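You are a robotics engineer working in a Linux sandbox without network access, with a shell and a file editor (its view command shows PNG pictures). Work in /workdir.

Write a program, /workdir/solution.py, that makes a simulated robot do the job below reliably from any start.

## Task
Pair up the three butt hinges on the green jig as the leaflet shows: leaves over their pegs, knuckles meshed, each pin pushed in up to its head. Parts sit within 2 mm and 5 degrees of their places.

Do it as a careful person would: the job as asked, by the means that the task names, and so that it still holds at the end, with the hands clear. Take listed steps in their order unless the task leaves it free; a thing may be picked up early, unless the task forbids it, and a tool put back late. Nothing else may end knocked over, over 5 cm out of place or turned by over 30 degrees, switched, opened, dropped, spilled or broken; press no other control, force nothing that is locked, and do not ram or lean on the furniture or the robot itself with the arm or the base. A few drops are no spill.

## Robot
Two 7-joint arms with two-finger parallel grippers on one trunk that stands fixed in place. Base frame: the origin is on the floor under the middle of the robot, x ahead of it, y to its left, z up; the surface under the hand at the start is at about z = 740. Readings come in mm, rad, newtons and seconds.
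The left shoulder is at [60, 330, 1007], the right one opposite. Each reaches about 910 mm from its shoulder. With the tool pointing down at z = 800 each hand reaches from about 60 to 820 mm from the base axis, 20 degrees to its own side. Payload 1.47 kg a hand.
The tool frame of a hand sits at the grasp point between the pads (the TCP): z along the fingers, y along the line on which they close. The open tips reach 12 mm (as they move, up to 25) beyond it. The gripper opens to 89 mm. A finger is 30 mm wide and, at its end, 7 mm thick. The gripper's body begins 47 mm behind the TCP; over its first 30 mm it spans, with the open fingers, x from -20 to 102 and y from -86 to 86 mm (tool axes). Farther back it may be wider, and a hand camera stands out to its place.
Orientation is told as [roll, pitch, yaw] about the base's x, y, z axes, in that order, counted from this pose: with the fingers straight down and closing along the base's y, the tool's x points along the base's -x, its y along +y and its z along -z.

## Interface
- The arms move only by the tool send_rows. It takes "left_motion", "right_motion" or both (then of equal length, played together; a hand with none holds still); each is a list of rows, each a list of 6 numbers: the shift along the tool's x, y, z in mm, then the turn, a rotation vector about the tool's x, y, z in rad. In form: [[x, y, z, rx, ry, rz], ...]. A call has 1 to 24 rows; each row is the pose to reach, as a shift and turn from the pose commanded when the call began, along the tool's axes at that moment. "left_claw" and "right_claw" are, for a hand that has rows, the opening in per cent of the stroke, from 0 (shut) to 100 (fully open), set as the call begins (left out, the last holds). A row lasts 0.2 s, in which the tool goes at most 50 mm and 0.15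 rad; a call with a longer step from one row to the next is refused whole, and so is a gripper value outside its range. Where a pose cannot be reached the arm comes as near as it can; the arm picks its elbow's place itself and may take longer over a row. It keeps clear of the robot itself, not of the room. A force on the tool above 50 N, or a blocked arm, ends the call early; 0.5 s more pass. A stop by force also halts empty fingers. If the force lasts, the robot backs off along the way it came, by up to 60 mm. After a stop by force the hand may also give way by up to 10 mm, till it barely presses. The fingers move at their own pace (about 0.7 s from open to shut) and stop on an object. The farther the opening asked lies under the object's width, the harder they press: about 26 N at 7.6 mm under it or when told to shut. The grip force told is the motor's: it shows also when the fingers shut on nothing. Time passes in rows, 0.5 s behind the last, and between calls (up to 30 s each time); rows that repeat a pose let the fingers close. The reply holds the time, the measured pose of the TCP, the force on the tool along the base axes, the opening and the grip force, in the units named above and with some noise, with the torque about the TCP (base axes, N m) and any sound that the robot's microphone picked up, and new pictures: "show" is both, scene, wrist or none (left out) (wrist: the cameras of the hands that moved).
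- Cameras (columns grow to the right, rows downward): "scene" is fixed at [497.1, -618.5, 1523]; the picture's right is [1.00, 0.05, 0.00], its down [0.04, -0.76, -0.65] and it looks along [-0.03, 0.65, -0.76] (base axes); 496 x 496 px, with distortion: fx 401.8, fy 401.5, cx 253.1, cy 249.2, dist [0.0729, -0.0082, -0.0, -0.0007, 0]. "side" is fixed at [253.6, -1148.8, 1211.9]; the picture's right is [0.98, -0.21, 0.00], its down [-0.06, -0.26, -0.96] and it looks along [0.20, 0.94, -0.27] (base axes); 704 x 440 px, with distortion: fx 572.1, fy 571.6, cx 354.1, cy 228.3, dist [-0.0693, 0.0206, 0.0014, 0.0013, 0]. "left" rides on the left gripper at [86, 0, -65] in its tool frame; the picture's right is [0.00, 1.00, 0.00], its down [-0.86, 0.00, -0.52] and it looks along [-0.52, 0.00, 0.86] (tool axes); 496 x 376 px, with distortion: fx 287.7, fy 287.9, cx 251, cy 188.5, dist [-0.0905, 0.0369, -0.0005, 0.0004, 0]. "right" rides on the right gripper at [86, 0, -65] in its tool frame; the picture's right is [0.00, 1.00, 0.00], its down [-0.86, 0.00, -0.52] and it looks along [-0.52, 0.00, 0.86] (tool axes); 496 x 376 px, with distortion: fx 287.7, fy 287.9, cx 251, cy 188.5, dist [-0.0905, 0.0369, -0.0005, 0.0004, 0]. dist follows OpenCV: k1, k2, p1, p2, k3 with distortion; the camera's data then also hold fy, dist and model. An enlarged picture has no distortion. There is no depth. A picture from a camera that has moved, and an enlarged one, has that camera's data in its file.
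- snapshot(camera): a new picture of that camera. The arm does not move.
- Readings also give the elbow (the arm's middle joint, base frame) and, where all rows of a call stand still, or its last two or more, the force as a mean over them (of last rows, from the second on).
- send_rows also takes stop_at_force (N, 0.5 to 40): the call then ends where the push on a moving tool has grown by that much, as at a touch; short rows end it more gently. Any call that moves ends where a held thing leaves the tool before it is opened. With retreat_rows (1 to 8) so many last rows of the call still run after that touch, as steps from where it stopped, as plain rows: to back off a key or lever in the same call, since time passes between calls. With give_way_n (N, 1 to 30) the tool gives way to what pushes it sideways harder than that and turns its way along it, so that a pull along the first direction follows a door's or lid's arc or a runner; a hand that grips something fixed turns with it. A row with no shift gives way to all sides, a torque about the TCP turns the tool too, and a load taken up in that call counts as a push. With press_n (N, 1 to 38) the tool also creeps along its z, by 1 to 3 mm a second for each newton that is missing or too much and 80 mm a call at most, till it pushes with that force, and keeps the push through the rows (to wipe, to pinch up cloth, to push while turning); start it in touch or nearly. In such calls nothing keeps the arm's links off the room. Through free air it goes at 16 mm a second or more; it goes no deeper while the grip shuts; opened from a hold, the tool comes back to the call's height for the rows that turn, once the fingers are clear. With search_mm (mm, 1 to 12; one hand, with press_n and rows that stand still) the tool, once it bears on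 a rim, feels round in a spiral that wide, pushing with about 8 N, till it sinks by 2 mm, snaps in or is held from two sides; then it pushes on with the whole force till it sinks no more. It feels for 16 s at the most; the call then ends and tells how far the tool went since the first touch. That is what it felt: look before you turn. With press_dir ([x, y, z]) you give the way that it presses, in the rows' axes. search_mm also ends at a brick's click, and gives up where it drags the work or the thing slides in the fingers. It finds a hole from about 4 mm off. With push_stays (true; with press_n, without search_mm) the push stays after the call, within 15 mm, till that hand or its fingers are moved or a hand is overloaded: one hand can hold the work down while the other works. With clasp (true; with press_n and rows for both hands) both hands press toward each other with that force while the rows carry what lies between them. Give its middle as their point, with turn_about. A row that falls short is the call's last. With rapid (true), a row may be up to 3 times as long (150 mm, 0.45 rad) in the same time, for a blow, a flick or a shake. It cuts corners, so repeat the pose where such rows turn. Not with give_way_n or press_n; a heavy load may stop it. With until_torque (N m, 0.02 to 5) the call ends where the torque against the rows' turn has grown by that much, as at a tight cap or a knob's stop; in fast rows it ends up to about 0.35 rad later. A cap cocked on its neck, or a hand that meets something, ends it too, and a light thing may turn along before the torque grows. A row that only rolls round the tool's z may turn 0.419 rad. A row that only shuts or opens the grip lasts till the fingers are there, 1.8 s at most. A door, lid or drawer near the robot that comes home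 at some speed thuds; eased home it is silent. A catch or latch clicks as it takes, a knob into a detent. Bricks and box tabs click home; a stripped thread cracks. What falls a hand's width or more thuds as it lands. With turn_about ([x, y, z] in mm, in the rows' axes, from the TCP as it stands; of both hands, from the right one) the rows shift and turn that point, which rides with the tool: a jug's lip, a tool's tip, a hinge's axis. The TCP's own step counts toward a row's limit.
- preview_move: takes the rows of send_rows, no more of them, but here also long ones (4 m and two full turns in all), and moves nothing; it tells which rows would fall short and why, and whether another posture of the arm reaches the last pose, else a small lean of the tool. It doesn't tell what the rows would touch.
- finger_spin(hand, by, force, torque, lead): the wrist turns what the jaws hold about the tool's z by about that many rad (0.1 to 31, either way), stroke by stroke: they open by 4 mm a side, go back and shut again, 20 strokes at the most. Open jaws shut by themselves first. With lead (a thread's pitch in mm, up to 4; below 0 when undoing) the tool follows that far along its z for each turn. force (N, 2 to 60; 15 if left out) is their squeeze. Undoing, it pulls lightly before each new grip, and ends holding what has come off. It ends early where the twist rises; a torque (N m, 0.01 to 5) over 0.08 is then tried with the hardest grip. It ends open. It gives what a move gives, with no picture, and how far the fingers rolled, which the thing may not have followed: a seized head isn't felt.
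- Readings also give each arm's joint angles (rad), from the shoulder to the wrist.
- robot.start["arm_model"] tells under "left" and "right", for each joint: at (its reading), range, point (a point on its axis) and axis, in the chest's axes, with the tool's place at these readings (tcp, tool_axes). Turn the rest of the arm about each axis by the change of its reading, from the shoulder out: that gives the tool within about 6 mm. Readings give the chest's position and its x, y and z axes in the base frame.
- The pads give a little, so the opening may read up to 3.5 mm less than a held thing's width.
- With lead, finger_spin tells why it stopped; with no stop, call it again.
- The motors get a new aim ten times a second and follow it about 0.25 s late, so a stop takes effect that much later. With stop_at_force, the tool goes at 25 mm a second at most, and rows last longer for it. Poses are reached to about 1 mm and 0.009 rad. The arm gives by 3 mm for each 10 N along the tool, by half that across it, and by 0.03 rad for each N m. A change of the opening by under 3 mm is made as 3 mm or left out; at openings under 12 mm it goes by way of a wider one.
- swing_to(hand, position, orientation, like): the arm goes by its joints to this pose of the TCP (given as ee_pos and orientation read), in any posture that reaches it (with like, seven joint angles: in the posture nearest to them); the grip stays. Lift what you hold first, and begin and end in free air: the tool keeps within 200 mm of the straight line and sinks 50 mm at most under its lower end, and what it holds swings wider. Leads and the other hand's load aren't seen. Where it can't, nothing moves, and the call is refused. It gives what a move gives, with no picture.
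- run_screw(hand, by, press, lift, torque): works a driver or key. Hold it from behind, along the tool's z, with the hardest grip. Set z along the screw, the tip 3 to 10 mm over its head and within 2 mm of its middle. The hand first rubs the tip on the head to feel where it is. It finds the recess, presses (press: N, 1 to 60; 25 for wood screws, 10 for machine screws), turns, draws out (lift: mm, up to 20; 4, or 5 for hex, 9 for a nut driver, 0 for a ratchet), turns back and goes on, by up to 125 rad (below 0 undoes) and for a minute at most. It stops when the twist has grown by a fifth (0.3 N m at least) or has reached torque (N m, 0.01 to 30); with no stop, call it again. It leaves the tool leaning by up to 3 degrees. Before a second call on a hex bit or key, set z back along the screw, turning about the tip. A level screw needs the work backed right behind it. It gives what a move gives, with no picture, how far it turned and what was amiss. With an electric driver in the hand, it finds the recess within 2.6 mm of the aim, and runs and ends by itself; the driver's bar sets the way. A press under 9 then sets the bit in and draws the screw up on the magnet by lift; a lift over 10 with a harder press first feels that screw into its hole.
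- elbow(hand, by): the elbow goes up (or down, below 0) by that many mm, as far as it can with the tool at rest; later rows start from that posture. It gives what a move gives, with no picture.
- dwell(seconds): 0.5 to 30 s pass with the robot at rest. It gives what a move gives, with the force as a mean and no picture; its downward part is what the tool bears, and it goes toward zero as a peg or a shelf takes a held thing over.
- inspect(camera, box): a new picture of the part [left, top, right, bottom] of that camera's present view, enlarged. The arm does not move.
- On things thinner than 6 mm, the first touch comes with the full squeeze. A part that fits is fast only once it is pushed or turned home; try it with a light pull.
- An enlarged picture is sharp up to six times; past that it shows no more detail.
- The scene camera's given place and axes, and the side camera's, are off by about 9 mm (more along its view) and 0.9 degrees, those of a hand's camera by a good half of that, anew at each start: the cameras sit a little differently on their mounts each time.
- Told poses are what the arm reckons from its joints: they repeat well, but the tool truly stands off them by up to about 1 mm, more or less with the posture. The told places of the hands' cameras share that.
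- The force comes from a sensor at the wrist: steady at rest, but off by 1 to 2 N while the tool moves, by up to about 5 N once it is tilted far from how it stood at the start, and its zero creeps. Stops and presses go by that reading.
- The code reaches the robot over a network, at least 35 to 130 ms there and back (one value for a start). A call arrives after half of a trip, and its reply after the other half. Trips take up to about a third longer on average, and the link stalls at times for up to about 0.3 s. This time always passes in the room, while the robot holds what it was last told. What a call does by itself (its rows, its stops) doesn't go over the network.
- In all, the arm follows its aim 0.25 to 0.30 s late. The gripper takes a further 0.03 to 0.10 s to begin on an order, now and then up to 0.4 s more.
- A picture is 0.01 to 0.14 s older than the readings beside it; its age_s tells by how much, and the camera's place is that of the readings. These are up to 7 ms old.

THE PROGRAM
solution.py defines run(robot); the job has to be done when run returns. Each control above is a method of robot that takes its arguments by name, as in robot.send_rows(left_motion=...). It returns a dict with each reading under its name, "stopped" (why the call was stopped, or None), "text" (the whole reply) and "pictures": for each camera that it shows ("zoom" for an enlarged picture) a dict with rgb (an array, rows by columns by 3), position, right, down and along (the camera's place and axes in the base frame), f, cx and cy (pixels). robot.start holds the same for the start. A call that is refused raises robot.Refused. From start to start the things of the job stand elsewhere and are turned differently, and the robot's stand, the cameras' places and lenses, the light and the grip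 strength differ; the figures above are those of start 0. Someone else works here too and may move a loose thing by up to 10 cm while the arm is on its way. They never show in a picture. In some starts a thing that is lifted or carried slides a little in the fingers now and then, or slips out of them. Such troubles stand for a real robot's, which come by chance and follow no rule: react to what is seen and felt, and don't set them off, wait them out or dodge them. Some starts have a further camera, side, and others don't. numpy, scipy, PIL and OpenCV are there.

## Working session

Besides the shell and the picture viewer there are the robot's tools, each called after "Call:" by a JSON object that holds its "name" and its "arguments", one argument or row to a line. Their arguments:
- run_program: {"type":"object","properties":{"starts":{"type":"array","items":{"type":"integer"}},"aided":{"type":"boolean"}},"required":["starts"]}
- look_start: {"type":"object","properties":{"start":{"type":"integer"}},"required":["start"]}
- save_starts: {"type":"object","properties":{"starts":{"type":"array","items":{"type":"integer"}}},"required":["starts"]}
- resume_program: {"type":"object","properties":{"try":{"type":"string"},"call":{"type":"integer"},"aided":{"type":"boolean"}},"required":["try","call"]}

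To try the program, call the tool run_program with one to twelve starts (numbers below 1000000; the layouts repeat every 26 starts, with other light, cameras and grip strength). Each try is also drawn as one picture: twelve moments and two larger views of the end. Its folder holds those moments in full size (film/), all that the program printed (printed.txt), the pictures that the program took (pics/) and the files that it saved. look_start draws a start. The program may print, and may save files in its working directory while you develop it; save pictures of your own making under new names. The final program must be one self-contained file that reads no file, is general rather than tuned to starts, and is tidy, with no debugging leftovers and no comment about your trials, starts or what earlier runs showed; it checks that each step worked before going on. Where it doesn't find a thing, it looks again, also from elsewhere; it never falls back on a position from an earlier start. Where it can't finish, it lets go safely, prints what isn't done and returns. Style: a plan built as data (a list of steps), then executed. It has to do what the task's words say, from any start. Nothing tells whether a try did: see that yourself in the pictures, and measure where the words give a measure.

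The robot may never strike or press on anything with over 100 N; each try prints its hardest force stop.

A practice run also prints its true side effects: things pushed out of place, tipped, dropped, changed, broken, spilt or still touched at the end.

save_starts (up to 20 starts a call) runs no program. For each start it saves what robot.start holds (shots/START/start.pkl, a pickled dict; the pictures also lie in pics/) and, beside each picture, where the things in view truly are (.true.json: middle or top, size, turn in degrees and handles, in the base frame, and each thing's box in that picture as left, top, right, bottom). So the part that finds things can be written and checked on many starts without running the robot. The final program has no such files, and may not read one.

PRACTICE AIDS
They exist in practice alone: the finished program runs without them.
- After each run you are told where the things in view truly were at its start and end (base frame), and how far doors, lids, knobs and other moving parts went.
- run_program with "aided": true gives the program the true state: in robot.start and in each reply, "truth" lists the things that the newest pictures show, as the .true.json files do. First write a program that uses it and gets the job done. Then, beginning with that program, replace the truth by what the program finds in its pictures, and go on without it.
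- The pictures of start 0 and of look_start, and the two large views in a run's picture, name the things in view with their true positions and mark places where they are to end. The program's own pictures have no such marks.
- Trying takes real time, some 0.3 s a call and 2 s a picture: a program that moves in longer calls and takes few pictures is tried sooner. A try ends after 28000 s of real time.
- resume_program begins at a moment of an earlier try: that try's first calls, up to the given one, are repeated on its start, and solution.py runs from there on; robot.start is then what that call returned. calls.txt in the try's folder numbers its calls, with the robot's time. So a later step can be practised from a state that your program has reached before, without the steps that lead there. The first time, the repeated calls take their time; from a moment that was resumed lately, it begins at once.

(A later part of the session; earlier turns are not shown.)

```bash
cd /workdir && cat src/c_vision.py
```

```text
# ---------------------------------------------------------------- fitting models to pictures

def ramp(values, low, high):
    return np.clip((values - low) / (high - low), 0, 1)


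def standing_out(colours, ground):
    """How clearly colours differ from a ground; in brightness alone it takes more than a shadow."""
    change = 100 * np.log((colours + 40.0) / (ground + 40.0))
    return ramp(norm(change - 0.85 * change.mean(-1, keepdims=True), axis=-1), 4, 10)


class View:
    """A hand camera's picture, freed of distortion; `mount` leads from the camera's told place to its true one."""

    def __init__(self, picture, gap, mount):
        self.hand = hand_model(round(gap * 4) / 4)
        self.told = frame(picture["position"])
        self.told[:3, :3] = Rotation.from_matrix(np.c_[picture["right"], picture["down"], picture["along"]]).as_matrix()
        self.camera, self.from_tool = self.told @ mount, inv(CAMERA @ mount)
        self.lens = np.array([[picture["f"], 0, picture["cx"]], [0, picture.get("fy", picture["f"]), picture["cy"]], [0, 0, 1]])
        self.size = picture["rgb"].shape[1::-1]
        maps = cv2.initUndistortRectifyMap(self.lens, np.array(picture.get("dist", np.zeros(5))), None,
                                           self.lens, self.size, cv2.CV_32FC1)
        image = cv2.remap(picture["rgb"].astype(np.float32), *maps, cv2.INTER_CUBIC, borderMode=cv2.BORDER_REPLICATE)
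        self.image = cv2.GaussianBlur(image.clip(0, 255), (0, 0), 0.7)
        logs = 100 * np.log(self.image + 40)
        self.hues = logs - logs.mean(2, keepdims=True)

    def pixels(self, points):
        """Where points given in the camera's frame appear."""
        rays = points @ self.lens.T
        return rays[:, :2] / rays[:, 2:].clip(1, None)

    def contains(self, pixels, margin=3):
        return ((pixels > margin) & (pixels < np.array(self.size) - 1 - margin)).all(1)

    def sight(self, model, pose, sought=True):
        """A sighting of a model whose pose in the base frame is what `pose()` gives."""
        from_base = inv(self.camera)
        return Sighting(self, model, lambda: from_base @ pose(), sought)

    def sight_hand(self):
        return Sighting(self, self.hand, lambda: self.from_tool, sought=False)

    @cached_property
    def ridges(self):
        """Brightest along the middle of bands, as wide as an enlarged pin, that stand out from their ground."""
        odd = standing_out(self.image, cv2.medianBlur(self.image.astype(np.uint8), 41))
        return 10 * cv2.GaussianBlur(odd, (0, 0), 3.5).astype(np.float32)

    def edges_near(self, pixels, normals, radius, cue):
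        """Offset along each normal to the likeliest edge or ridge, and its contrast over the grain."""
        image = {"colour": self.image, "hue": self.hues}[cue] if cue != "ridge" else self.ridges
        steps = np.arange(-radius - 1, radius + 1.1, 0.5)
        line = pixels[:, None] + steps[:, None] * normals[:, None]
        along = normals[:, None, ::-1] * (-1, 1)
        profile = np.mean([cv2.remap(image, (line + k * along).astype(np.float32), None, cv2.INTER_LINEAR,
                                     borderMode=cv2.BORDER_REPLICATE) for k in (-1.5, 0, 1.5)], axis=0)
        if cue == "ridge":
            slope = profile[:, 1:-1]
        else:
            slope = norm(profile[:, 2:] - profile[:, :-2], axis=2) / (0.3 + np.median(norm(image[1::8] - image[:-1:8], axis=2)))
        before, here, after, steps = slope[:, :-2], slope[:, 1:-1], slope[:, 2:], steps[2:-2]
        peaks = here * ((here > before) & (here >= after))
        best = np.arange(len(pixels)), (np.sqrt(peaks) * np.exp(-0.8 * (steps / radius) ** 2)).argmax(1)
        fine = (before - after)[best] / np.minimum((before - 2 * here + after)[best], -1e-6)
        return steps[best[1]] + 0.25 * fine.clip(-1, 1), peaks[best]


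class Unknown:
    """A pose to be fitted: a first guess, and how far off it may be along and about its axes."""

    def __init__(self, guess, shifts, turns):
        self.guess, self.offset = guess, np.zeros(6)
        self.spread = np.r_[np.broadcast_to(shifts, 3), np.broadcast_to(turns, 3)]
        self.pose = guess

    def move(self, step):
        self.offset = self.offset + step
        self.pose = self.guess @ frame(self.offset[:3], self.offset[3:])


@dataclass
class Sighting:
    """A model in a picture; `place()` gives its pose in the camera's frame."""
    view: View
    model: Model
    place: callable
    sought: bool = True     # otherwise it only hides what lies behind it
    support: float = 0.0    # share of its edges that the picture bears out
    shown: float = 0.0      # share of its edges that are in view

    def measure(self, others, radius):
        """Edge samples in view: indices, their normals in the picture, offsets found, weights."""
        pose = self.place()
        index = outline = self.model.outline(inv(pose)[:3, 3])
        index = index[self.view.contains(self.view.pixels(apply(pose, self.model.points[index])))]
        for other in others:
            if other is not self and other.view is self.view:
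                to_other = inv(other.place())
                index = index[~other.model.hides(apply(to_other @ pose, self.model.points[index]), to_other[:3, 3])]
        self.shown, self.support = len(index) / len(outline), 0.0
        if len(index) < 8:
            return None
        points = self.model.points[index]
        pixels = self.view.pixels(apply(pose, points))
        along = self.view.pixels(apply(pose, points + 0.01 * self.model.tangents[index])) - pixels
        length = norm(along, axis=1)
        normals = along[:, ::-1] * (-1, 1) / length[:, None]
        radius *= 4 if self.model.cue == "ridge" else 1
        offsets, contrast = self.view.edges_near(pixels, normals, radius, self.model.cue)
        weights = self.model.weights[index] ** 2 * np.minimum(length / length.mean(), 1)
        self.support = np.average((abs(offsets) < 0.9) & (contrast > 1.5), weights=weights)
        weights = weights * (contrast / 5).clip(0, 1) ** 2 / (1 + (3 * offsets / radius) ** 2) ** 2
        return index, normals, offsets, weights


def fit(sightings, unknowns, radii=(8, 6, 4, 3, 2, 2)):
    """Move the unknowns until the models' edges lie on those of the pictures."""
    spread = np.concatenate([unknown.spread for unknown in unknowns])
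    for radius in radii:
        matrix = np.eye(len(spread))
        vector = -np.concatenate([unknown.offset for unknown in unknowns]) / spread
        for sighting in sightings:
            if not sighting.sought or not (samples := sighting.measure(sightings, radius)):
                continue
            index, normals, offsets, weights = samples
            points = sighting.model.anchors[index]
            pixels, columns = sighting.view.pixels(apply(sighting.place(), points)), []
            for unknown in unknowns:
                for nudge in np.diag(unknown.spread / 1000):
                    unknown.move(nudge)
                    columns.append(1000 * ((sighting.view.pixels(apply(sighting.place(), points)) - pixels) * normals).sum(1))
                    unknown.move(-nudge)
            jacobian = np.array(columns)
            matrix += (jacobian * weights) @ jacobian.T
            vector += (jacobian * weights) @ offsets
        for unknown, step in zip(unknowns, (np.linalg.solve(matrix, vector) * spread).reshape(-1, 6)):
            unknown.move(step)
```

```bash
cd /workdir && cat src/d_search.py src/e_motion.py
```

```text
# ---------------------------------------------------------------- finding things by their colour

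UNSEEN = 0.3            # the tint taken for places that a picture does not show
ALL_YAWS = np.arange(72) * math.pi / 36


def silhouette(shape, outlines):
    """Mask of the convex hulls of some sets of pixels."""
    mask = np.zeros(shape, np.uint8)
    for pixels in outlines:
        cv2.fillConvexPoly(mask, cv2.convexHull((16 * pixels).astype(np.int32)), 255, cv2.LINE_AA, 4)
    return mask.astype(np.float32) / 255


def wood_colour(view):
    """Log colour of the bench, which fills most of a picture taken from high up."""
    return np.median(np.log(view.image + 10).reshape(-1, 3), axis=0)


def tint(view, wood, name):
    """How much each pixel looks like a finish, like the jig's green or like plain grey."""
    red, green, blue = np.moveaxis(np.log(view.image + 10) - wood, 2, 0)
    yellow, pale = 2 * green - red - blue, blue - red
    plain = ramp(yellow, 0.25, 0.1)
    grey, glare = plain * ramp(pale, 0.1, 0.28), 0.7 * ramp(view.image[..., 1], 215, 245)
    values = {"green": ramp(green - red, 0.3, 0.45),
              "grey": ramp(pale, 0.1, 0.28),
              "steel": np.maximum(grey * ramp(green, -0.9, 0.1), glare),
              "brass": np.maximum(ramp(yellow, 0.1, 0.28) * ramp(pale, 0.25, 0.05), glare),
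              "black": np.maximum(grey * ramp(green, 0.6, -0.1),
                                  plain * ramp(pale, -0.08, 0.12) * ramp(green, -0.1, -0.35))}[name]
    fingers = [view.pixels(apply(view.from_tool, solid.corners)) for solid in view.hand.solids]
    covered = cv2.dilate(silhouette(red.shape, fingers), np.ones((7, 7)))
    return (values * (1 - covered) + UNSEEN * covered).astype(np.float32)


class Plan:
    """The tint that some pictures show, laid on a level plane; rows run along y, columns along x."""

    def __init__(self, views, wood, name, height, cells=560):
        cameras = [view.camera for view in views]
        centre = np.mean([pose[:3, 3] + pose[:3, 2] * (height - pose[2, 3]) / pose[2, 2] for pose in cameras], axis=0)
        self.step = max(1.0, (cameras[0][2, 3] - height) / views[0].lens[0, 0])
        self.origin = centre[:2] - cells / 2 * self.step
        to_base = np.array([[self.step, 0, self.origin[0]], [0, self.step, self.origin[1]], [0, 0, height], [0, 0, 1]])
        self.values = np.mean([cv2.warpPerspective(tint(view, wood, name), view.lens @ inv(view.camera)[:3] @ to_base,
                                                   (cells, cells), flags=cv2.INTER_LINEAR | cv2.WARP_INVERSE_MAP,
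                                                   borderValue=UNSEEN) for view in views], axis=0)

    def matches(self, model, rest, yaws=ALL_YAWS, count=1):
        """The best (score, pose) of a model that lies as at `rest`, but shifted and turned on the plane."""
        rest = shift(*-apply(rest, model.middle)[:2]) @ rest
        half, scores = int(model.radius / self.step) + 6, []
        for yaw in yaws:
            inside = silhouette((2 * half + 1,) * 2, [apply(turn(z=yaw) @ rest, solid.corners)[:, :2] / self.step + half
                                                      for solid in model.solids])
            around = cv2.dilate(inside, np.ones((9, 9))) - inside
            scores.append(cv2.filter2D(self.values, -1, inside / inside.sum() - 1.5 * around / around.sum()))
        scores, found = np.array(scores), []
        best = scores.max(0)
        for _ in range(count):
            _, score, _, (u, v) = cv2.minMaxLoc(best)
            place = shift(*self.origin + self.step * np.array([u, v])) @ turn(z=yaws[scores[:, v, u].argmax()])
            found.append((score, place @ rest))
            cv2.circle(best, (u, v), int(25 / self.step), 0, -1)
        return found


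def match_jig(view, wood):
    plan = Plan([view], wood, "green", BENCH_Z + 12)
    return plan.matches(JIG, shift(z=BENCH_Z), np.linspace(-0.2, 0.2, 17))[0]


def match_part(views, wood, part, rest, count=1, cells=560):
    plan = Plan(views, wood, part.hinge.finish, rest[2, 3] + PLATE * (not part.is_pin), cells)
    return plan.matches(part.model, rest, count=count)


def sticking_out(view, pin, seat):
    """How far something that differs from the bench on both sides reaches out from the mouth of a pin's hinge."""
    reach = np.arange(1.0, pin.hinge.length + 25)
    lines = [view.pixels(apply(inv(view.camera) @ seat, np.c_[-reach, 0 * reach + y, 0 * reach])) for y in (-11, 11, -1.5, 0, 1.5)]
    left, right, *middle = cv2.remap(view.image, np.float32(lines), None, cv2.INTER_LINEAR)
    values = np.minimum(standing_out(np.array(middle), left), standing_out(np.array(middle), right)).mean(0)
    return np.r_[0, np.cumsum(values - 0.6)].argmax()


def wall_beside(view, wood, jig):
    """The y at which the bench ends on the left, or at which the picture of it does."""
    plan = Plan([view], wood, "grey", BENCH_Z)
    ys = plan.origin[1] + plan.step * np.arange(len(plan.values))
    greyness = np.median(plan.values[:, 230:380], axis=1)
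    return ys[(ys > jig[1, 3] + 280) & (greyness > 0.9 * UNSEEN)].min(initial=ys[-1])


# ---------------------------------------------------------------- one arm with its hand and camera

class Setback(Exception):
    """A step did not work and has to be tried anew."""


TOOL_AT_ZERO = np.diag([-1.0, 1.0, -1.0])
MOST_ROWS = 24


class Arm:
    """Moves one arm and takes its pictures. Poses are those that its camera's told place implies."""

    def __init__(self, robot, name, side):
        self.robot, self.name, self.side = robot, name, side
        self.kinematics = Kinematics(robot.start["arm_model"][name], np.array(robot.start["chest position"]))
        self.mount = np.eye(4)      # from the camera's told place to its true one
        self.bias = np.eye(4)       # from the tool's reading to its pose
        self.wood = None            # the bench's colour in its camera
        self.jig = None             # the jig's pose as this arm sees it
        self.note(robot.start)

    def note(self, reply):
        self.reading = frame(reply[self.name + "_ee_pos"])
        self.reading[:3, :3] = Rotation.from_euler("xyz", reply[self.name + "_orientation"]).as_matrix() @ TOOL_AT_ZERO
        self.angles = np.array(reply[self.name + "_joint angles"])
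        self.gap = reply[self.name + "_finger_gap"]
        self.stopped = reply.get("stopped")

    @property
    def pose(self):
        return self.reading @ self.bias

    def look(self):
        view = View(self.robot.snapshot(camera=self.name)["pictures"][self.name], self.gap, self.mount)
        self.bias = inv(self.reading) @ view.told @ inv(CAMERA)
        return view

    def look_closer(self):
        """The middle of the camera's view, enlarged."""
        rows, columns = self.robot.start["pictures"][self.name]["rgb"].shape[:2]
        box = [columns // 4, rows // 4, 3 * columns // 4, 3 * rows // 4]
        return View(self.robot.inspect(camera=self.name, box=box)["pictures"]["zoom"], self.gap, self.mount)

    def send(self, poses, gap=None, force=None):
        call = {self.name + "_motion": [six(inv(self.reading) @ pose @ inv(self.bias)).tolist() for pose in poses]}
        if gap is not None:
            call[self.name + "_claw"] = float(np.clip(100 * gap / STROKE, 0, 100))
        if force is not None:
            call["stop_at_force"] = force
        self.note(self.robot.send_rows(**call))
        return not self.stopped and norm((self.pose - poses[-1])[:3, 3]) < 8

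    def move(self, *poses, step=40, settle=2, gap=None, force=None):
        """Go straight through the poses, `step` mm a row; with `force`, up to a touch. Tells whether it got there."""
        path = []
        for start, end in zip((self.pose,) + poses, poses):
            leg = six(inv(start) @ end)
            count = math.ceil(max(norm(leg[:3]) / step, norm(leg[3:]) / 0.11, 1))
            path += [start @ frame(*np.split(leg * (i + 1) / count, 2)) for i in range(count)]
        path += path[-1:] * settle
        return all(self.send(path[first:first + MOST_ROWS], gap, force) for first in range(0, len(path), MOST_ROWS))

    def set_gap(self, gap):
        self.send([self.pose] * 3, gap)

    def swing(self, pose):
        """Go by the joints into the preferred posture, which rows would not keep; by rows if that is not possible."""
        reading, like = pose @ inv(self.bias), self.kinematics.posture(pose)
        if like is None:
            return self.move(pose)
        orientation = Rotation.from_matrix(reading[:3, :3] @ TOOL_AT_ZERO).as_euler("xyz")
        try:
            self.note(self.robot.swing_to(hand=self.name, position=reading[:3, 3].tolist(),
                                          orientation=orientation.tolist(), like=like.tolist()))
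        except self.robot.Refused:
            return self.move(pose)
        return not self.stopped

    def cross(self, pose, corners):
        """Swing to a pose low over the things, unless the held corners would dip on the way; then go straight."""
        like = self.kinematics.posture(pose)
        if like is not None and self.kinematics.dip(self.angles, like, corners) < 4:
            return self.swing(pose)
        return self.move(pose, step=25)

    def range_to(self, spot):
        return norm(spot[:2] - self.kinematics.shoulder[:2])

    def looking_at(self, spot, distance, lean=None, yaw=0.0):
        """The tool's pose that has a spot in the middle of the picture."""
        if lean is None:
            lean = np.interp(self.range_to(spot), (220, 320, 800, 880), (-0.2, 0.25, 0.8, 1.05))
        return shift(*spot) @ leaning(lean, yaw) @ shift(*-apply(CAMERA, (0, 0, distance)))
```

```bash
cd /workdir && cat src/f_grips.py src/h_plan.py src/z_dev.py
```

```text
# ---------------------------------------------------------------- grips

LEFT_OUT = 10.0         # a pin is let go so far short of home


@dataclass
class Grip:
    pose: np.ndarray    # of the tool, in the part's frame
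    width: float        # of the part between the pads
    spare: float        # how much wider the fingers open
    fitting: bool       # whether the part can be put in its place with it


def lowest_corner(corners):
    return corners[corners[:, 2].argmin()]


def leaf_grip(part, lean, roll, knuckle, spare):
    """Across the leaf, with one pad on a knuckle and the other, which `roll` lowers, on the plate's edge."""
    side, axes = part.side, leaning(lean, roll=-part.side * roll)
    across = -side * axes[:3, 1]
    low, high = KNUCKLE * across[2] - KNUCKLE, side * part.hinge.width * across[1]
    corners = apply(axes, hand_model(round(high - low)).corners)
    lowest = lowest_corner(corners[corners @ across < 0])
    x = -min(2.5 * (1 / math.tan(lean) - math.tan(lean)), 13) if side > 0 else 5.3 * math.tan(lean) - 18
    x, z = x + 0.4 * part.hinge.length * knuckle - lowest[0], 2.8 - 10 * roll - lowest[2]
    y = ((low + high) / 2 - z * across[2]) / across[1]
    return Grip(shift(x, y, z) @ axes, high - low, spare, fitting=knuckle == 0)


def knuckle_grip(part, span, yaw):
    """On the two ends of one knuckle, with the fingers over the leaf's own plate."""
    width = span[1] - span[0]
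    return Grip(shift(sum(span) / 2, 13 * part.side, PLATE + 1 + fingertip(width)) @ leaning(0, yaw), width, 6, fitting=False)


def head_grip(lean, depth, spare):
    """On a pin's head, from behind, the fingers' lowest corner `depth` under the axis."""
    axes = leaning(lean)
    lowest = lowest_corner(apply(axes, hand_model(round(2 * HEAD)).corners))
    x = -2.5 - min((depth + 0.3) / math.tan(lean), 22)
    return Grip(shift(x - lowest[0], 0, -depth - lowest[2]) @ axes, 2 * HEAD, spare, fitting=lean > 0.4)


def shank_grip(x, roll, spare):
    """On a pin's shank, from above."""
    return Grip(shift(x) @ leaning(0, roll=roll) @ shift(z=4 - fingertip(2 * SHANK)), 2 * SHANK, spare, fitting=False)


def nose_on_head(lean):
    """Not a grip but a touch: the shut fingers' foremost corner behind a pin's head."""
    corners = apply(leaning(lean), hand_model(0).corners)
    x, _, z = corners[corners[:, 0].argmax()]
    return Grip(shift(-HEAD_LENGTH - x, 0, -z) @ leaning(lean), 0, 0, fitting=True)


@lru_cache(maxsize=None)
def grips(part):
    """The grips on a part, the better ones first."""
    if part.is_pin:
        leans = (0.75, 0.85, 0.65, 0.55, 0.45, 0.25, 0.1)
        return ([head_grip(lean, depth, spare) for spare, lean, depth in product((10, 5), leans, (8, 4.7))]
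                + [shank_grip(x, roll, spare) for spare, roll, x in product((10, 5), (0, 0.3, -0.3), (25, 40, 55))])
    leans, knuckles = (0.45, 0.35, 0.55, 0.25, 0.65, 0.15, 0.75, 0.85), (0, 1, -1) if part.side > 0 else (0, 1)
    spans = sorted(part.hinge.knuckles(part.side), key=lambda span: abs(sum(span)))[:1 if part.side > 0 else 2]
    return ([leaf_grip(part, lean, roll, knuckle, spare)
             for knuckle, spare, roll, lean in product(knuckles, (10, 5), (0.14, 0.04), leans)]
            + [knuckle_grip(part, span, yaw) for span, yaw in product(spans, (math.pi / 2, -math.pi / 2))])


def drawn_up(pose, height):
    """The tool's pose raised in the plane of its fingers."""
    way = np.array([0, 0, 1]) - pose[2, 1] * pose[:3, 1]
    return shift(*way * height / way[2]) @ pose


def upright(pose):
    """A pin's pose, rolled about its own axis until its y is level."""
    return pose @ turn(x=-math.atan2(pose[2, 1], pose[2, 2]))


# ---------------------------------------------------------------- what is known of the bench

class Bench:
    """Where things are, and where that leaves room for a hand."""

    def __init__(self):
        self.wall = math.inf    # y of the wall on the left
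        self.lies = {}          # where each loose part was last seen
        self.racks = {}         # where each part lay on its rack
        self.handled = set()    # parts that may no longer lie as they came
        self.seated = set()

    def fixtures(self, jig):
        """(model, pose) of the jig and of what is in place on it."""
        return [(JIG, jig)] + [(part.model, jig @ part.seat) for part in PARTS if part in self.seated]

    def obstacles(self, jig, part):
        """(model, pose) of everything but the part; places that it has taken since are out of date."""
        lie = self.lies[part]
        at_home = part in self.racks and norm((self.racks[part] - lie)[:3, 3]) < 15
        loose = [(other.model, pose) for other, pose in self.lies.items() if other != part and other not in self.seated]
        racks = [(other.rack, pose) for other, pose in self.racks.items()
                 if other == part or not (at_home and other.side == part.side)]
        return (self.fixtures(jig) + [(LEAFLET, jig)]
                + [thing for thing in loose + racks if self.apart(part.model, lie, [thing]) > -1.4])

    @staticmethod
    def apart(model, pose, things):
        """How near a model comes to the things; negative where it would overlap one."""
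        return min((min(other.distance(model, inv(place) @ pose), model.distance(other, inv(pose) @ place))
                    for other, place in things
                    if norm(apply(place, other.middle) - apply(pose, model.middle)) < other.radius + model.radius + FAR),
                   default=FAR)

    def hand_fits(self, pose, grip, obstacles):
        """Whether the hand has room at this pose, with the fingers as wide as for the grip."""
        for model, margin in ((hand_model(round(grip.width + grip.spare)), 0.6), (PALM, 4)):
            if (apply(pose, model.corners)[:, 2].min() < BENCH_Z + margin
                    or self.apart(model, pose, obstacles) < margin):
                return False
        return True

    def ease(self, arm, pose):
        """From 0, where the arm cannot take a pose, to 1, where it is well off the wall and its wrist well bent."""
        if not 200 < arm.kinematics.stretch(pose) < 625 or (angles := arm.kinematics.posture(pose)) is None:
            return 0.0
        room = self.wall - arm.kinematics.forward(angles)[1][3:, 1].max()
        return min(ramp(room, 65, 105), ramp(angles[5], -0.8, 0.19))

    def choose(self, arm, part, options, lies):
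        """Of the grips for which the hand has room at each of the part's lies, the first of the easiest; or None."""
        obstacles, best = self.obstacles(arm.jig, part), (0.0, None)
        for grip in options:
            poses = [lie @ grip.pose for lie in lies]
            if all(self.hand_fits(pose, grip, obstacles) for pose in poses):
                ease = min(self.ease(arm, pose) for pose in poses[:2])
                if ease > best[0] + 0.04:
                    best = ease, grip
                if best[0] > 0.96:
                    break
        return best[1]

    def choose_grip(self, arm, part, fitting):
        """The best grip for picking the part up, and with `fitting` for putting it in place too; or None."""
        lies, seat = [self.lies[part]], arm.jig @ part.seat
        if fitting and part.is_pin:
            lies += [seat @ shift(x=-x) for x in np.linspace(LEFT_OUT, part.hinge.length + 12, 4)]
        elif fitting:
            lies += [lifted(seat, self.release_height(part))]
        return self.choose(arm, part, [grip for grip in grips(part) if grip.fitting or not fitting], lies)

    def release_height(self, part):
        """A leaf is let go so far over its seat, to keep the finger off the leaf beside it."""
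        return 3.0 if Part(part.hinge, -part.side) in self.seated else 0.3

    def clear_place(self, arm, part, grip):
        """A pose on the bare bench with room all round, facing ahead, where both hands reach it if possible."""
        obstacles = self.obstacles(arm.jig, part)
        spots = sorted(product(range(400, 681, 20), range(-400, 401, 20)), key=lambda spot: math.hypot(spot[0] - 500, spot[1]))
        for x, y in spots:
            pose = shift(x, y) @ part.flat
            if (all(self.apart(part.model, shift(x=back) @ pose, obstacles) > 25 for back in (0, -30))
                    and all(self.ease(arm, pose @ one.pose) > 0.5 for one in (grip, grips(part)[0]))):
                return pose
        raise Setback("there is no clear place on the bench")


# ---------------------------------------------------------------- the plan

@dataclass(frozen=True)
class Step:
    title: str
    action: callable
    subjects: tuple = ()
    part: Part = None       # the step counts as done only while this part stays in place
    tries: int = 3


def hinge_steps(hinge):
    pin = Part(hinge, 0)
    return ([Step(f"lay the {leaf} over its pegs", Job.lay_leaf, (leaf,), leaf, 8) for leaf in hinge.leaves]
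            + [Step(f"push the {pin} in up to its head", Job.insert_pin, (pin,), pin, 8)])


PLAN = ([Step("find the jig", Job.find_jig),
         Step("calibrate the right camera", Job.calibrate, (-1,)),
         Step("look over the parts on the right", Job.take_stock, (-1,)),
         Step("calibrate the left camera", Job.calibrate, (1,)),
         Step("look over the parts on the left", Job.take_stock, (1,))]
        + [step for hinge in HINGES for step in hinge_steps(hinge)]
        + [Step(f"inspect the {hinge.finish} hinge", Job.inspect, (hinge,)) for hinge in HINGES[:-1]])


def run(robot):
    job, done, tries = Job(robot), set(), Counter()

    def open_steps():
        return [step for step in PLAN if not (step.part in job.bench.seated if step.part else step in done)]

    while (steps := open_steps()) and tries[steps[0]] < steps[0].tries:
        step = steps[0]
        tries[step] += 1
        try:
            step.action(job, *step.subjects)
            done.add(step)
        except (Setback, robot.Refused) as setback:
            print(f"Could not {step.title}: {setback}.")
    job.let_go()
    print("Not done: " + "; ".join(step.title for step in steps) if steps else "All three hinges are paired up.")


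# ======== development logging
import pickle, traceback, sys, os, time
np.set_printoptions(precision=2,suppress=True,linewidth=200)
LOG=open('dev.txt','w'); N=[0]; CALL=[0]; TRUTH={}; PICS=[]; LAST={}; JOB=[None]; PEND=[]; JOINTS=[]
def log(*a): print(*a,file=LOG,flush=True)
def fmt(v): return '['+' '.join(f'{x:.1f}' for x in v[:3])+'|'+' '.join(f'{1000*x:.0f}' for x in v[3:])+']'
def pfmt(p): return '('+' '.join(f'{x:.0f}' for x in p[:3,3])+f' h{math.degrees(heading(p)):.0f} p{math.degrees(math.asin(p[2,0])):.0f} r{math.degrees(math.atan2(p[2,1],p[2,2])):.0f})'
def caller(skip=('carry','travel','look_at','carry_over')):
    f=sys._getframe(2)
    while f and (not isinstance(f.f_locals.get('self'),Job) or f.f_code.co_name in skip or f.f_code.co_name.startswith('<')): f=f.f_back
    return f.f_code.co_name if f else '?'
def draw(sightings,scale=2):
    ims={}
    for s in sightings:
        if not s.sought: continue
        im=ims.setdefault(id(s.view),cv2.resize(s.view.image[...,::-1].astype('uint8'),None,fx=scale,fy=scale,interpolation=cv2.INTER_CUBIC))
        keep=s.support,s.shown; r=s.measure(sightings,2); s.support,s.shown=keep
        if not r: continue
        for q,o in zip(s.view.pixels(apply(s.place(),s.model.points[r[0]])),r[2]):
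            x,y=np.round((q+.5)*scale-.5).astype(int); im[y:y+2,x:x+2]=(0,255,0) if abs(o)<.9 else (0,0,255)
    return list(ims.values())
_fit=fit
def fit(sightings,unknowns,*a,**k):
    r=_fit(sightings,unknowns,*a,**k); N[0]+=1; c=caller()
    sup=' '.join(f'{s.support:.2f}/{s.shown:.1f}' for s in sightings if s.sought and s.shown>.02)
    if c=='measure_load' and not a:
        if unknowns[0].spread[0]==3: PEND.append(np.mean([s.support for s in sightings if s.sought]))
        return r
    if c=='seat_offset' and unknowns[0].spread[0]==1.5: return r
    log(f'   f{N[0]}',c,' '.join(fmt(u.offset) for u in unknowns[:3]),pfmt(unknowns[0].pose) if c=='recognise' else '','sup',sup)
    cv2.imwrite(f'f{N[0]:03d}.jpg',np.hstack([i[:740] for i in draw(sightings)[-2:]]) if c=='measure_load' else draw(sightings)[-1])
    return r
_move=Arm.move
def move(self,*p,**k):
    r=_move(self,*p,**k); e=six(inv(p[-1])@self.pose); e[:3]=(self.pose-p[-1])[:3,3]
    if k.get('force') or not r: log(f'   c{CALL[0]}',caller(),self.name[0],self.pose[:3,3].round(1),'err',fmt(e),'F',LAST['r'][self.name+'_force'],'gap',self.gap,(self.stopped or '')[:90], '' if r else 'SHORT')
    if not r and not self.stopped: log('   TEXT',' | '.join(l for l in LAST['r']['text'].split('\n') if not l.startswith(('left_','right_','chest','time')))[:200],LAST['r'][self.name+'_joint angles'])
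    return r
Arm.move=move
_cross=Arm.cross
def cross(self,pose,corners):
    like=self.kinematics.posture(pose); q=self.angles
    r=_cross(self,pose,corners)
    log(f'   c{CALL[0]} CROSS',self.name[0],'dip',like is not None and round(self.kinematics.dip(q,like,corners)),q[[2,4,5]],'->',self.angles[[2,4,5]],'like',like is not None and like[[2,4,5]],'err',fmt(six(inv(pose)@self.pose)),r)
    return r
Arm.cross=cross
def wrap(cls,name,before=None,after=None):
    f=getattr(cls,name)
    def g(self,*a,**k):
        if before: before(self,*a,**k)
        r=f(self,*a,**k)
        if after: after(r,self,*a,**k)
        return r
    setattr(cls,name,g)
def tname(p): return str(p).replace('pin','button-head pin')
def terr(part,pose):
    t=TRUTH.get(tname(part))
    return '' if t is None or pose is None else f"truth-est {(np.array(t['centre'])-part.middle(pose)).round(1)} yaw {(t['yaw']+(-90 if part.side>0 else 90)-math.degrees(heading(pose))+180)%360-180:.0f} tilt {t['tilt']}"
wrap(Arm,'set_gap',after=lambda r,s,g: log(f'   c{CALL[0]} gap',s.gap,'F',LAST['r'][s.name+'_force'],s.stopped or ''))
wrap(Job,'recognise',after=lambda r,s,part,views: log(f'  RECOG c{CALL[0]} {part} q {r[0]:.2f}',r[1] is not None and pfmt(r[1]),terr(part,r[1])))
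wrap(Job,'put_down',before=lambda s: log('  PUTDOWN',s.load.part))
def _ml0(s,h): PEND.clear(); LAST['hold']=s.load.pose
def _ml(r,s,h):
    d=six(inv(LAST['hold'])@s.load.pose)
    log(f'  HELD c{CALL[0]}',fmt(d),'sups',' '.join(f'{100*x:.0f}' for x in PEND),terr(s.load.part,s.load_pose()),'SLID' if norm(d[:3])>3 or norm(d[4:])>.04 else '')
wrap(Job,'measure_load',_ml0,_ml)
wrap(Job,'seat_offset',None,lambda r,s,v,part,*a: log(f'  SEAT c{CALL[0]} {part}',r is not None and fmt(r),terr(part,s.arm.jig@part.seat)))
def _cg(r,s,arm,part,fitting):
    log('  GRIP',arm.name,fitting,r and (f'#{[id(g) for g in grips(part)].index(id(r))} lean {math.asin(r.pose[0,2]):.2f} roll {r.pose[2,1]:.2f} spare {r.spare} ease {s.ease(arm,s.lies[part]@r.pose):.2f}'))
wrap(Bench,'choose_grip',after=_cg)
def _step(step):
    def act(job,*a):
        JOB[0]=job; log('==',step.title,'call',CALL[0],'t',LAST.get('r',{}).get('time_s'))
        try: step.action(job,*a)
        except Exception as e:
            log('SETBACK',f'c{CALL[0]}',step.title,':',type(e).__name__,e); raise
        if step.action is Job.take_stock:
            log('  wall',job.bench.wall,'jig',pfmt(job.arm.jig),'d',job.bench.wall-job.arm.jig[1,3])
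            for p,l in job.bench.lies.items():
                if (p.side>0)==(a[0]>0): log('  STOCK',p,p in job.bench.racks,terr(p,l))
    return Step(step.title,act,step.subjects,step.part,step.tries)
PLAN=[_step(s) for s in PLAN]
class Spy:
    def __init__(s,r): s._r=r; s.start=r.start; s.Refused=r.Refused
    def __getattr__(s,n):
        f=getattr(s._r,n)
        def g(**k):
            try: r=f(**k)
            except s.Refused as e:
                log('   REFUSED',n,str(e)[:200]); raise
            CALL[0]+=1
            if 'time_s' in r and 'left_force' in r: LAST['r']=r
            if 'left_joint angles' in r: JOINTS.append((CALL[0],n,caller(()),r['left_joint angles'],r['right_joint angles'],r['left_elbow'],r['right_elbow'],r['left_ee_pos'],r['right_ee_pos'],r.get('stopped')))
            job=JOB[0]; held=tname(job.load.part) if job and job.load else None
            for t in r.get('truth') or []:
                key=t['name']+('L' if t['name']=='parts board' and t['centre'][1]>0 else ''); o=TRUTH.get(key); TRUTH[key]=t
                if o and key!=held and any(w in key for w in ('leaf','pin','board')) and (norm(np.subtract(o['centre'],t['centre']))>3.5 or abs((o['yaw']-t['yaw']+180)%360-180)>3):
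                    log('   TRUTH c%d'%CALL[0],key,o['centre'],o['yaw'],'->',t['centre'],t['yaw'],'tilt',t['tilt'])
            if held in TRUTH and caller(())!='release' and 'left_force' in r and r.get('truth') and any(t['name']==held for t in r['truth']):
                a=job.arm; P=frame(r[a.name+'_ee_pos']); P[:3,:3]=Rotation.from_euler('xyz',r[a.name+'_orientation']).as_matrix()@TOOL_AT_ZERO
                t=TRUTH[held]; c=apply(inv(P),t['centre']); o=LAST.get('inhand')
                if o and o[0] is job.load and norm(c-o[1])>2.6: log('   SLIDE c%d'%CALL[0],caller(()),held,(P[:3,:3]@(c-o[1])).round(1),'tilt',o[2],'->',t['tilt'],'at',t['centre'],'gap',r[a.name+'_finger_gap'])
                LAST['inhand']=job.load,c,t['tilt']
            if r.get('stopped') and 'force' not in r['stopped'] and 'push' not in r['stopped']: log('   STOP c%d'%CALL[0],n,r['stopped'][:150])
            snd=[l for l in r.get('text','').split('\n') if 'sound' in l.lower() or 'heard' in l.lower()]
            if snd: log('   SOUND',snd)
            if n in('snapshot','inspect'):
                a=job and job.arms[1 if k['camera']=='left' else -1]
                PICS.append(dict(call=CALL[0],who=caller(),pic=r['pictures'].get('zoom') or r['pictures'][k['camera']],truth=r.get('truth'),side=a.side,gap=a.gap,mount=a.mount,wood=a.wood,jig=a.jig,pose=a.pose,
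                    seated=[PARTS.index(p) for p in job.bench.seated],lies={PARTS.index(p):l for p,l in job.bench.lies.items()},load=job.load and (PARTS.index(job.load.part),job.load.pose)))
            return r
        return g
_run=run
def run(robot):
    t0=time.process_time()
    try: _run(Spy(robot))
    except Exception: log(traceback.format_exc()); print('EXC',traceback.format_exc()[-300:])
    log('END calls',CALL[0],'t',LAST['r']['time_s'],'cpu',round(time.process_time()-t0))
    job=JOB[0]
    if TRUTH: log('FINAL',' '.join(f"{norm(np.array(TRUTH[tname(p)]['centre'])-p.middle(job.arm.jig@p.seat)):.1f}" for p in PARTS if tname(p) in TRUTH))
    pickle.dump((JOINTS,robot.start['arm_model'],robot.start['chest position'],job.bench.wall),open('joints.pkl','wb'))
    pickle.dump(PICS,open('pics.pkl','wb'))
```

```bash
cd /workdir && sed -n 1,330p src/g_job.py
```

```text
# ---------------------------------------------------------------- the job

CARRY_Z = 802.0         # a carried part's underside passes over everything at this height
CLEAR_Z = 880.0         # and the empty tool at this one
NUDGES = ((0, 0), (0.8, 0), (-0.8, 0), (0, 0.8), (0, -0.8))


@dataclass
class Load:
    part: Part
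    grip: Grip
    pose: np.ndarray    # of the part, in the tool's frame


class Job:
    """The actions of the job. One arm works at a time while the other keeps out of its way."""

    def __init__(self, robot):
        self.arms = {1: Arm(robot, "left", 1), -1: Arm(robot, "right", -1)}
        self.bench = Bench()
        self.arm = None
        self.load = None
        self.surveys = 0

    # -- getting about

    def use(self, side):
        if self.arm is not self.arms[side]:
            self.park(self.arms[-side])
            self.arm = self.arms[side]

    def use_near(self, spot, side):
        """Take the arm of this side, unless the spot is too far off for it."""
        mine, other = (self.arms[one].range_to(spot) for one in (side, -side))
        self.use(side if mine < max(835, other) else -side)

    def rise(self, arm):
        if arm.pose[2, 3] < CLEAR_Z - 2:
            arm.move(drawn_up(arm.pose, CLEAR_Z - arm.pose[2, 3]), step=12, settle=0)

    def park(self, arm):
        self.rise(arm)
        arm.swing(shift(400, np.clip(arm.jig[1, 3] + arm.side * 340, -430, 430), 1060) @ leaning(0.3))

    def travel(self, pose, gap=STROKE):
        """Bring the empty hand to a pose above the things."""
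        self.rise(self.arm)
        if not (self.arm.swing(lifted(pose, max(0, CLEAR_Z - pose[2, 3]))) and self.arm.move(pose, gap=gap)):
            raise Setback("the hand does not get there")

    def look_at(self, spot, distance):
        self.travel(self.arm.looking_at(np.array([spot[0], min(spot[1], self.bench.wall - 145), 765]), distance))
        return self.arm.look()

    # -- getting to know the bench

    def find_jig(self):
        x, y = ((520, 230), (600, 170), (450, 300))[self.surveys % 3]
        self.surveys += 1
        found = []
        for arm in self.arms.values():
            arm.swing(shift(x, arm.side * y, 1090) @ leaning(0.54))
            view = arm.look()
            arm.wood = wood_colour(view)
            found.append(match_jig(view, arm.wood))
        score, jig = max(found, key=lambda match: match[0])
        if score < 0.25:
            raise Setback("the jig is not to be seen")
        for arm in self.arms.values():
            arm.jig = jig

    def calibrate(self, side):
        """Find how the camera sits on the hand, from three pictures of the jig and the fingers."""
        self.use(side)
        arm, views = self.arm, []
        for yaw, lean, distance, aside, gap in ((0, 0.85, 290, 0, STROKE), (0.3, 0.6, 230, 60, STROKE),
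                                                (-0.6, 0.7, 240, 40, 45)):
            self.travel(arm.looking_at(apply(arm.jig, (50, side * aside, 30)), distance, lean, side * yaw), gap)
            views.append(arm.look())
            if len(views) == 1:
                arm.jig = match_jig(views[0], arm.wood)[1]
        mount, jig = Unknown(arm.mount, 5, 0.012), Unknown(arm.jig, (15, 15, 0.5), (0.001, 0.001, 0.05))
        slips = [Unknown(np.eye(4), 0.6, 0.002) for _ in views]
        jigs = [Sighting(view, JIG, lambda view=view, slip=slip: inv(view.told @ slip.pose @ mount.pose) @ jig.pose)
                for view, slip in zip(views, slips)]
        hands = [Sighting(view, view.hand, lambda: inv(CAMERA @ mount.pose), sought=False) for view in views]
        fit(jigs + hands, [mount, jig], (20, 16, 12, 10, 8, 6, 4, 3))
        for hand in hands[1:]:
            hand.sought = True
        fit(jigs + hands, [mount, jig] + slips, (4, 3, 2, 2))
        arm.mount, arm.jig = mount.pose, jig.pose
        if min(seen.support for seen in jigs) < 0.55:
            raise Setback("the jig is not clearly seen")

    def take_stock(self, side):
        """Note roughly where the parts of one side lie, and on the left where the wall stands."""
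        self.use(side)
        self.travel(shift(520, np.clip(self.arm.jig[1, 3] + side * 260, -330, 330), 1070) @ leaning(0.54))
        view = self.arm.look()
        if side > 0:
            self.bench.wall = wall_beside(view, self.arm.wood, self.arm.jig)
        for part in PARTS:
            if (part.side > 0) == (side > 0):
                score, self.bench.lies[part] = match_part([view], self.arm.wood, part, part.racked)[0]
                if score > 0.2:
                    self.bench.racks[part] = self.bench.lies[part]

    # -- finding a loose part

    def screens(self, view):
        """What may hide a part in a picture."""
        return [view.sight_hand()] + [view.sight(model, lambda pose=pose: pose, sought=False)
                                      for model, pose in self.bench.fixtures(self.arm.jig)]

    def recognise(self, part, views):
        """(quality, pose) of what looks most like the part in two pictures."""
        screens, best = [screen for view in views for screen in self.screens(view)], (0.0, None)
        lies = [(part.racked, True), (part.flat, True)] + [(lifted(part.flat, z), False) for z in (6, 16, 28, 42)]
        for rest, level in lies:
            for score, guess in match_part(views, self.arm.wood, part, rest, count=2, cells=300):
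                if score < 0.25:
                    continue
                lie = Unknown(guess, (4, 4, 1 if level else 6), (0.005, 0.005, 0.06) if level else 0.15)
                seen = [view.sight(part.model, lambda: lie.pose) for view in views]
                fit(seen + screens, [lie], (5, 4, 3, 2, 2) if level else (8, 6, 5, 4, 3, 2, 2))
                quality = np.mean([one.support * min(1, 0.25 + one.shown) for one in seen]) + 0.04 * level
                if quality > best[0] and self.bench.apart(part.model, lie.pose, self.bench.fixtures(self.arm.jig)) > -2:
                    best = quality, upright(lie.pose) if part.is_pin else lie.pose
            if best[0] > 0.8:
                break
        return best

    def examine(self, part, guess):
        """Look at a place from either side of the part's length; its pose if it is there, else None."""
        for _ in range(2):
            spot, across = part.middle(guess), turn(z=heading(guess))[:3, 1]
            self.use_near(spot, part.side or -1)
            spot[1] = min(spot[1], self.bench.wall - 180)
            quality, pose = self.recognise(part, [self.look_at(spot + aside * across, 230) for aside in (35, -35)])
            if quality < 0.4 or (norm((part.middle(pose) - part.middle(guess))[:2]) < 50 and abs(across @ pose[:3, 0]) < 0.6):
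                break
            guess = pose
        return pose if quality > 0.6 else None

    def guesses(self, part):
        """Where the part was last, then what looks like it round there, then anywhere on the bench."""
        yield self.bench.lies[part]
        last = part.middle(self.bench.lies[part])[:2]
        lookouts = np.array(list(product((450, 660), self.arm.jig[1, 3] + np.array([-400, -130, 130, 400]))))
        for spot in [last] + sorted(lookouts, key=lambda spot: norm(spot - last)):
            self.use_near(spot, part.side or -1)
            found = match_part([self.look_at(spot, 330)], self.arm.wood, part, lifted(part.flat, 14), count=3)
            yield from (pose for score, pose in found if score > 0.25 and on_bench(part.middle(pose)))

    def find(self, part):
        tried = []
        for guess in self.guesses(part):
            if all(norm((part.middle(guess) - spot)[:2]) > 20 for spot in tried[1:]):
                tried.append(part.middle(guess))
                if (pose := self.examine(part, guess)) is not None:
                    self.bench.lies[part] = pose
                    return
        raise Setback("it is not to be seen")

    # -- handling a part

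    def load_pose(self):
        return self.arm.pose @ self.load.pose

    def carry(self, *poses, **options):
        """Move the held part through poses of its own. Tells whether it got there."""
        arrived = self.arm.move(*[pose @ inv(self.load.pose) for pose in poses], **options)
        self.feel_load()
        return arrived

    def feel_load(self):
        load = self.load
        self.bench.lies[load.part] = self.load_pose()
        if self.arm.gap < load.grip.width - 5 or "left the tool" in (self.arm.stopped or ""):
            self.load = None
            self.arm.set_gap(load.grip.width + load.grip.spare)
            raise Setback("it slipped out of the fingers")

    def overhead(self, pose):
        """The held part's pose at the height of carrying."""
        return lifted(pose, CARRY_Z - apply(pose, self.load.part.model.corners)[:, 2].min())

    def carry_over(self, pose):
        """Bring the held part over a pose of its own, at the height of carrying."""
        self.carry(self.overhead(self.load_pose()), step=15, settle=0)
        corners = np.vstack([apply(self.load.pose, self.load.part.model.corners), hand_model(round(self.arm.gap)).corners])
        arrived = self.arm.cross(self.overhead(pose) @ inv(self.load.pose), corners)
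        self.feel_load()
        if not arrived:
            raise Setback("the hand does not get there with it")

    def grasp(self, part, grip):
        """Take hold of a part whose pose is known, after a closer look at it."""
        arm, lie = self.arm, self.bench.lies[part]
        pose = lie @ grip.pose
        self.travel(drawn_up(pose, max(45, CLEAR_Z - pose[2, 3])), grip.width + grip.spare)
        if not arm.move(drawn_up(pose, 22), step=15):
            raise Setback("the hand does not get there")
        view, closer = arm.look(), Unknown(lie, (2, 2, 1.2), (0.01, 0.01, 0.03))
        seen = view.sight(part.model, lambda: closer.pose)
        fit([seen] + self.screens(view), [closer], (6, 4, 3, 2, 2))
        if seen.support < 0.45:
            raise Setback("it is not where it was")
        lie = self.bench.lies[part] = closer.pose
        if not arm.move(lie @ grip.pose, step=3, force=5) and norm((arm.pose - lie @ grip.pose)[:3, 3]) > 2:
            raise Setback("the fingers met something")
        held = inv(arm.pose) @ lie
        arm.set_gap(0)
        if abs(arm.gap - grip.width) > 3:
            arm.set_gap(grip.width + grip.spare)
            raise Setback("the fingers missed it")
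        self.load = Load(part, grip, held)

    def release(self):
        self.arm.set_gap(self.arm.gap + self.load.grip.spare + 1)
        self.load = None
        self.arm.move(drawn_up(self.arm.pose, 18), step=6, settle=0)

    def pick_up(self, part):
        """Lift a part that was just found; the grip is a fitting one unless there is no such."""
        sides = (self.arm.side, -self.arm.side)
        for fitting, side in product((True, False), sides):
            if grip := self.bench.choose_grip(self.arms[side], part, fitting):
                self.use(side)
                self.grasp(part, grip)
                self.carry(lifted(self.load_pose(), 10), step=4, settle=0)
                return fitting
        raise Setback("there is no room to grip it")

    def put_down(self):
        """Lay the held part on a clear place of the bench."""
        pose = self.bench.clear_place(self.arm, self.load.part, self.load.grip)
        self.carry_over(pose)
        self.carry(lifted(pose, 20), step=15, settle=0)
        self.carry(lifted(pose, -1), step=2, force=4)
        self.release()

    def fetch(self, part):
        """Have the part in a fitting grip, by way of the bench if need be; false if it turns out to be in place."""
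        for _ in range(3):
            if self.load:
                self.put_down()
            self.find(part)
            if part not in self.bench.handled and abs(self.bench.lies[part][2, 3] - part.racked[2, 3]) < 3:
                self.bench.racks[part] = self.bench.lies[part]
            self.bench.handled.add(part)
            if in_place(part, six(inv(self.arm.jig @ part.seat) @ self.bench.lies[part])):
                return False
            if self.pick_up(part):
                return True
        raise Setback("there is no grip that would put it in place")

    # -- working at the jig

    def sight_jig(self, arm, view, without=None):
        """The jig's pose as an unknown, and the sightings of it and of the parts in place that tell it."""
        jig = Unknown(arm.jig, (1.5, 1.5, 1.0), (0.002, 0.002, 0.005))
        return jig, [view.sight_hand(), view.sight(JIG, lambda: jig.pose)] + [
            view.sight(part.model, lambda part=part: jig.pose @ part.seat)
            for part in PARTS if part in self.bench.seated and part != without]

    def measure_load(self, helper):
        """See how the part sits in the fingers, where it may have slid, and where the jig is from here."""
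        arm, load, view = self.arm, self.load, self.arm.look()
        jig, around = self.sight_jig(arm, view)
        jigs, cameras = [jig], [(view, load.part.model, lambda: view.from_tool)]
        if helper:
            beside = helper.look_closer()
            same_jig, more = self.sight_jig(helper, beside)
            jigs.append(same_jig)
            cameras.append((beside, load.part.centre_line,
                            lambda: inv(beside.camera) @ same_jig.pose @ inv(jig.pose) @ arm.pose))
            around += more + [Sighting(beside, model, cameras[1][2], sought=False) for model in (view.hand, PALM)]

        def sight_load(hold, sought=True):
            return [Sighting(one, model, lambda tool=tool: tool() @ hold.pose, sought) for one, model, tool in cameras]

        fit(around + sight_load(load, sought=False), jigs)
        hands, best = [one for one in around if not one.sought], (0.42, None)
        for slide in (0, -5, 5):
            hold = Unknown(load.pose @ shift(x=slide), (3, 1, 2), (0.03, 0.06, 0.02))
            seen = sight_load(hold)
            fit(seen + hands, [hold])
            if (support := np.mean([one.support for one in seen])) > best[0] + 0.03:
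                best = support, hold
        if (hold := best[1]) is None:
            raise Setback("it is not clearly seen in the fingers")
        fit(around + sight_load(hold), jigs + [hold], (3, 2))
        arm.jig = jig.pose
        load.pose = inv(arm.pose) @ upright(arm.pose @ hold.pose) if load.part.is_pin else hold.pose

    def line_up(self, offset, helper=None):
        """Bring the held part to an offset from its seat, by sight."""
        place = self.load.part.seat @ offset
        for attempt in range(5):
            self.measure_load(helper)
            error = six(inv(self.arm.jig @ place) @ self.load_pose())
            if norm(error[:3]) < 2 and norm(error[3:]) < 0.025:
                return
            self.carry(self.arm.jig @ place, step=10, settle=3)
        raise Setback("it does not line up")

    def off_seat(self):
        return six(inv(self.arm.jig @ self.load.part.seat) @ self.load_pose())

    def lower_leaf(self, part):
        self.carry_over(self.arm.jig @ part.seat)
        for x, y in NUDGES:
            self.line_up(shift(z=15))
            seat = self.arm.jig @ part.seat @ shift(x, y)
            self.carry(lifted(seat, 13), lifted(seat, self.bench.release_height(part)), step=1.2, force=6)
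            if self.off_seat()[2] < 5.5:
                return
            self.carry(lifted(self.load_pose(), 15 - self.off_seat()[2]), step=3)
        raise Setback("it does not go over its pegs")

    def enter_pin(self, part):
        """Slide the held pin into the knuckles as far as it goes lightly, lined up with the other hand's camera too."""
        helper, length = self.arms[-self.arm.side], part.hinge.length
        start = shift(-length - 12, 0, 0.5)
        self.carry_over(self.arm.jig @ part.seat @ start)
        helper.swing(helper.looking_at(apply(helper.jig @ part.seat, (-30, 0, 5)), 300, -0.25, helper.side * math.pi / 2))
        try:
            for y, z in NUDGES:
```

```bash
cd /workdir && sed -n 331,800p src/g_job.py
```

```text
                self.line_up(start, helper)
                seat = self.arm.jig @ part.seat @ shift(0, 1.5 * y, 0.5 + 1.5 * z)
                if self.carry(seat @ shift(x=-length - 2), seat @ shift(x=9 - length), step=1.5, force=5, settle=0):
                    self.carry(self.arm.jig @ part.seat @ shift(-LEFT_OUT, 0, 0.5), step=3, force=5, settle=0)
                if self.off_seat()[0] > -0.65 * length:
                    return
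                self.carry(self.load_pose() @ shift(x=-12 - length - self.off_seat()[0]), step=4)
            raise Setback("it does not enter the knuckles")
        finally:
            self.park(helper)

    def push_home(self, part, out):
        """Push a pin that stands `out` from its seat with the shut fingers, until its head bears on the knuckle."""
        arm, seat = self.arm, self.arm.jig @ part.seat
        behind = seat @ shift(x=-out - 7)
        nose = self.bench.choose(arm, part, map(nose_on_head, (0.45, 0.6, 0.75, 0.3, 0.15)), [behind, seat])
        if not nose:
            raise Setback("there is no room behind it")
        self.travel(drawn_up(behind @ nose.pose, 45), 0)
        if not arm.move(behind @ nose.pose, step=5, force=5):
            raise Setback("the hand does not get behind it")
        if arm.move(seat @ shift(x=-max(3, out / 8)) @ nose.pose, step=4, force=14, settle=0):
            arm.move(seat @ shift(x=3) @ nose.pose, step=1.5, force=7)
        arm.move(shift(x=-8) @ arm.pose, step=4, settle=0)

    def seat_offset(self, view, part):
        """How far a part is off its seat in a picture, or None if it is not seen there."""
        jig, around = self.sight_jig(self.arm, view, without=part)
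        fit(around + [view.sight(part.model, lambda: jig.pose @ part.seat, sought=False)], [jig])
        self.arm.jig = jig.pose
        for one in around:
            one.sought = False
        if not part.is_pin:
            lies, radii, best = [Unknown(part.seat, 2, 0.03)], (8, 6, 4, 3, 2, 2), (0.5, None)
        elif (reach := sticking_out(view, part, jig.pose @ part.seat)) > 8:
            lies = [Unknown(part.seat @ shift(x=HEAD_LENGTH - reach + x), (2, 0.4, 0.4), 0.004) for x in (-1, 0, 1, 2)]
            radii, best = (3, 2, 2), (0.25, None)
        else:
            return None
        for lie in lies:
            seen = view.sight(part.model, lambda: jig.pose @ lie.pose)
            fit(around + [seen], [lie], radii)
            if seen.support > best[0]:
                best = seen.support, six(inv(part.seat) @ lie.pose)
        return best[1]

    def look_at_station(self, hinge):
        spot = hinge.length / 2 - 20, hinge.station, 0
        self.use_near(apply(self.arm.jig, spot), self.arm.side)
        return self.look_at(apply(self.arm.jig, spot), 200)

    def check(self, view, parts):
        """Parts that a picture does not show in their places count as loose."""
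        for part in parts:
            offset = self.seat_offset(view, part)
            if offset is None or not in_place(part, offset):
                self.bench.seated.discard(part)
                raise Setback(f"the {part} is not in its place")
            self.bench.seated.add(part)
            self.bench.lies[part] = self.arm.jig @ part.seat

    def lay_leaf(self, part):
        if self.fetch(part):
            self.lower_leaf(part)
            self.release()
        beside = [leaf for leaf in part.hinge.leaves if leaf in self.bench.seated and leaf != part]
        self.check(self.look_at_station(part.hinge), beside + [part])

    def in_bore(self, part):
        """How far a pin that was left in the knuckles stands out from its seat; None if it is not there."""
        x, y, z = six(inv(self.arm.jig @ part.seat) @ self.bench.lies[part])[:3]
        if self.load or not (x > -part.hinge.length and math.hypot(y, z) < 5):
            return None
        view = self.look_at_station(part.hinge)
        self.check(view, part.hinge.leaves)
        offset = self.seat_offset(view, part)
        return None if offset is None else max(0, -offset[0])

    def insert_pin(self, part):
        if (out := self.in_bore(part)) is None:
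            if self.fetch(part):
                self.enter_pin(part)
                self.release()
            if (out := self.in_bore(part)) is None:
                raise Setback("it is not in the knuckles")
        self.push_home(part, out)
        self.inspect(part.hinge)

    def inspect(self, hinge):
        self.check(self.look_at_station(hinge), hinge.leaves + (Part(hinge, 0),))

    def let_go(self):
        """Put down whatever is held and take both hands away."""
        if self.load:
            try:
                self.put_down()
            except Setback:
                if self.load:
                    self.carry(lifted(self.load_pose(), -70), step=4, force=4)
                    self.release()
        if self.arm:
            self.park(self.arm)


def on_bench(spot):
    return 270 < spot[0] < 880 and spot[1] > -720


def in_place(part, offset):
    """Whether, by its offset from the seat, a pin is in up to its head or a leaf is down over both its pegs."""
    if part.is_pin:
        return offset[0] > -1.2 and norm(offset[:3]) < 2.5 and norm(offset[4:]) < 0.06
    moves = apply(frame(offset[:3], offset[3:]), part.model.corners) - part.model.corners
    return norm(moves[:, :2], axis=1).max() < 2.2 and -5 < moves[:, 2].min() and moves[:, 2].max() < PEG_HEIGHT / 2
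```

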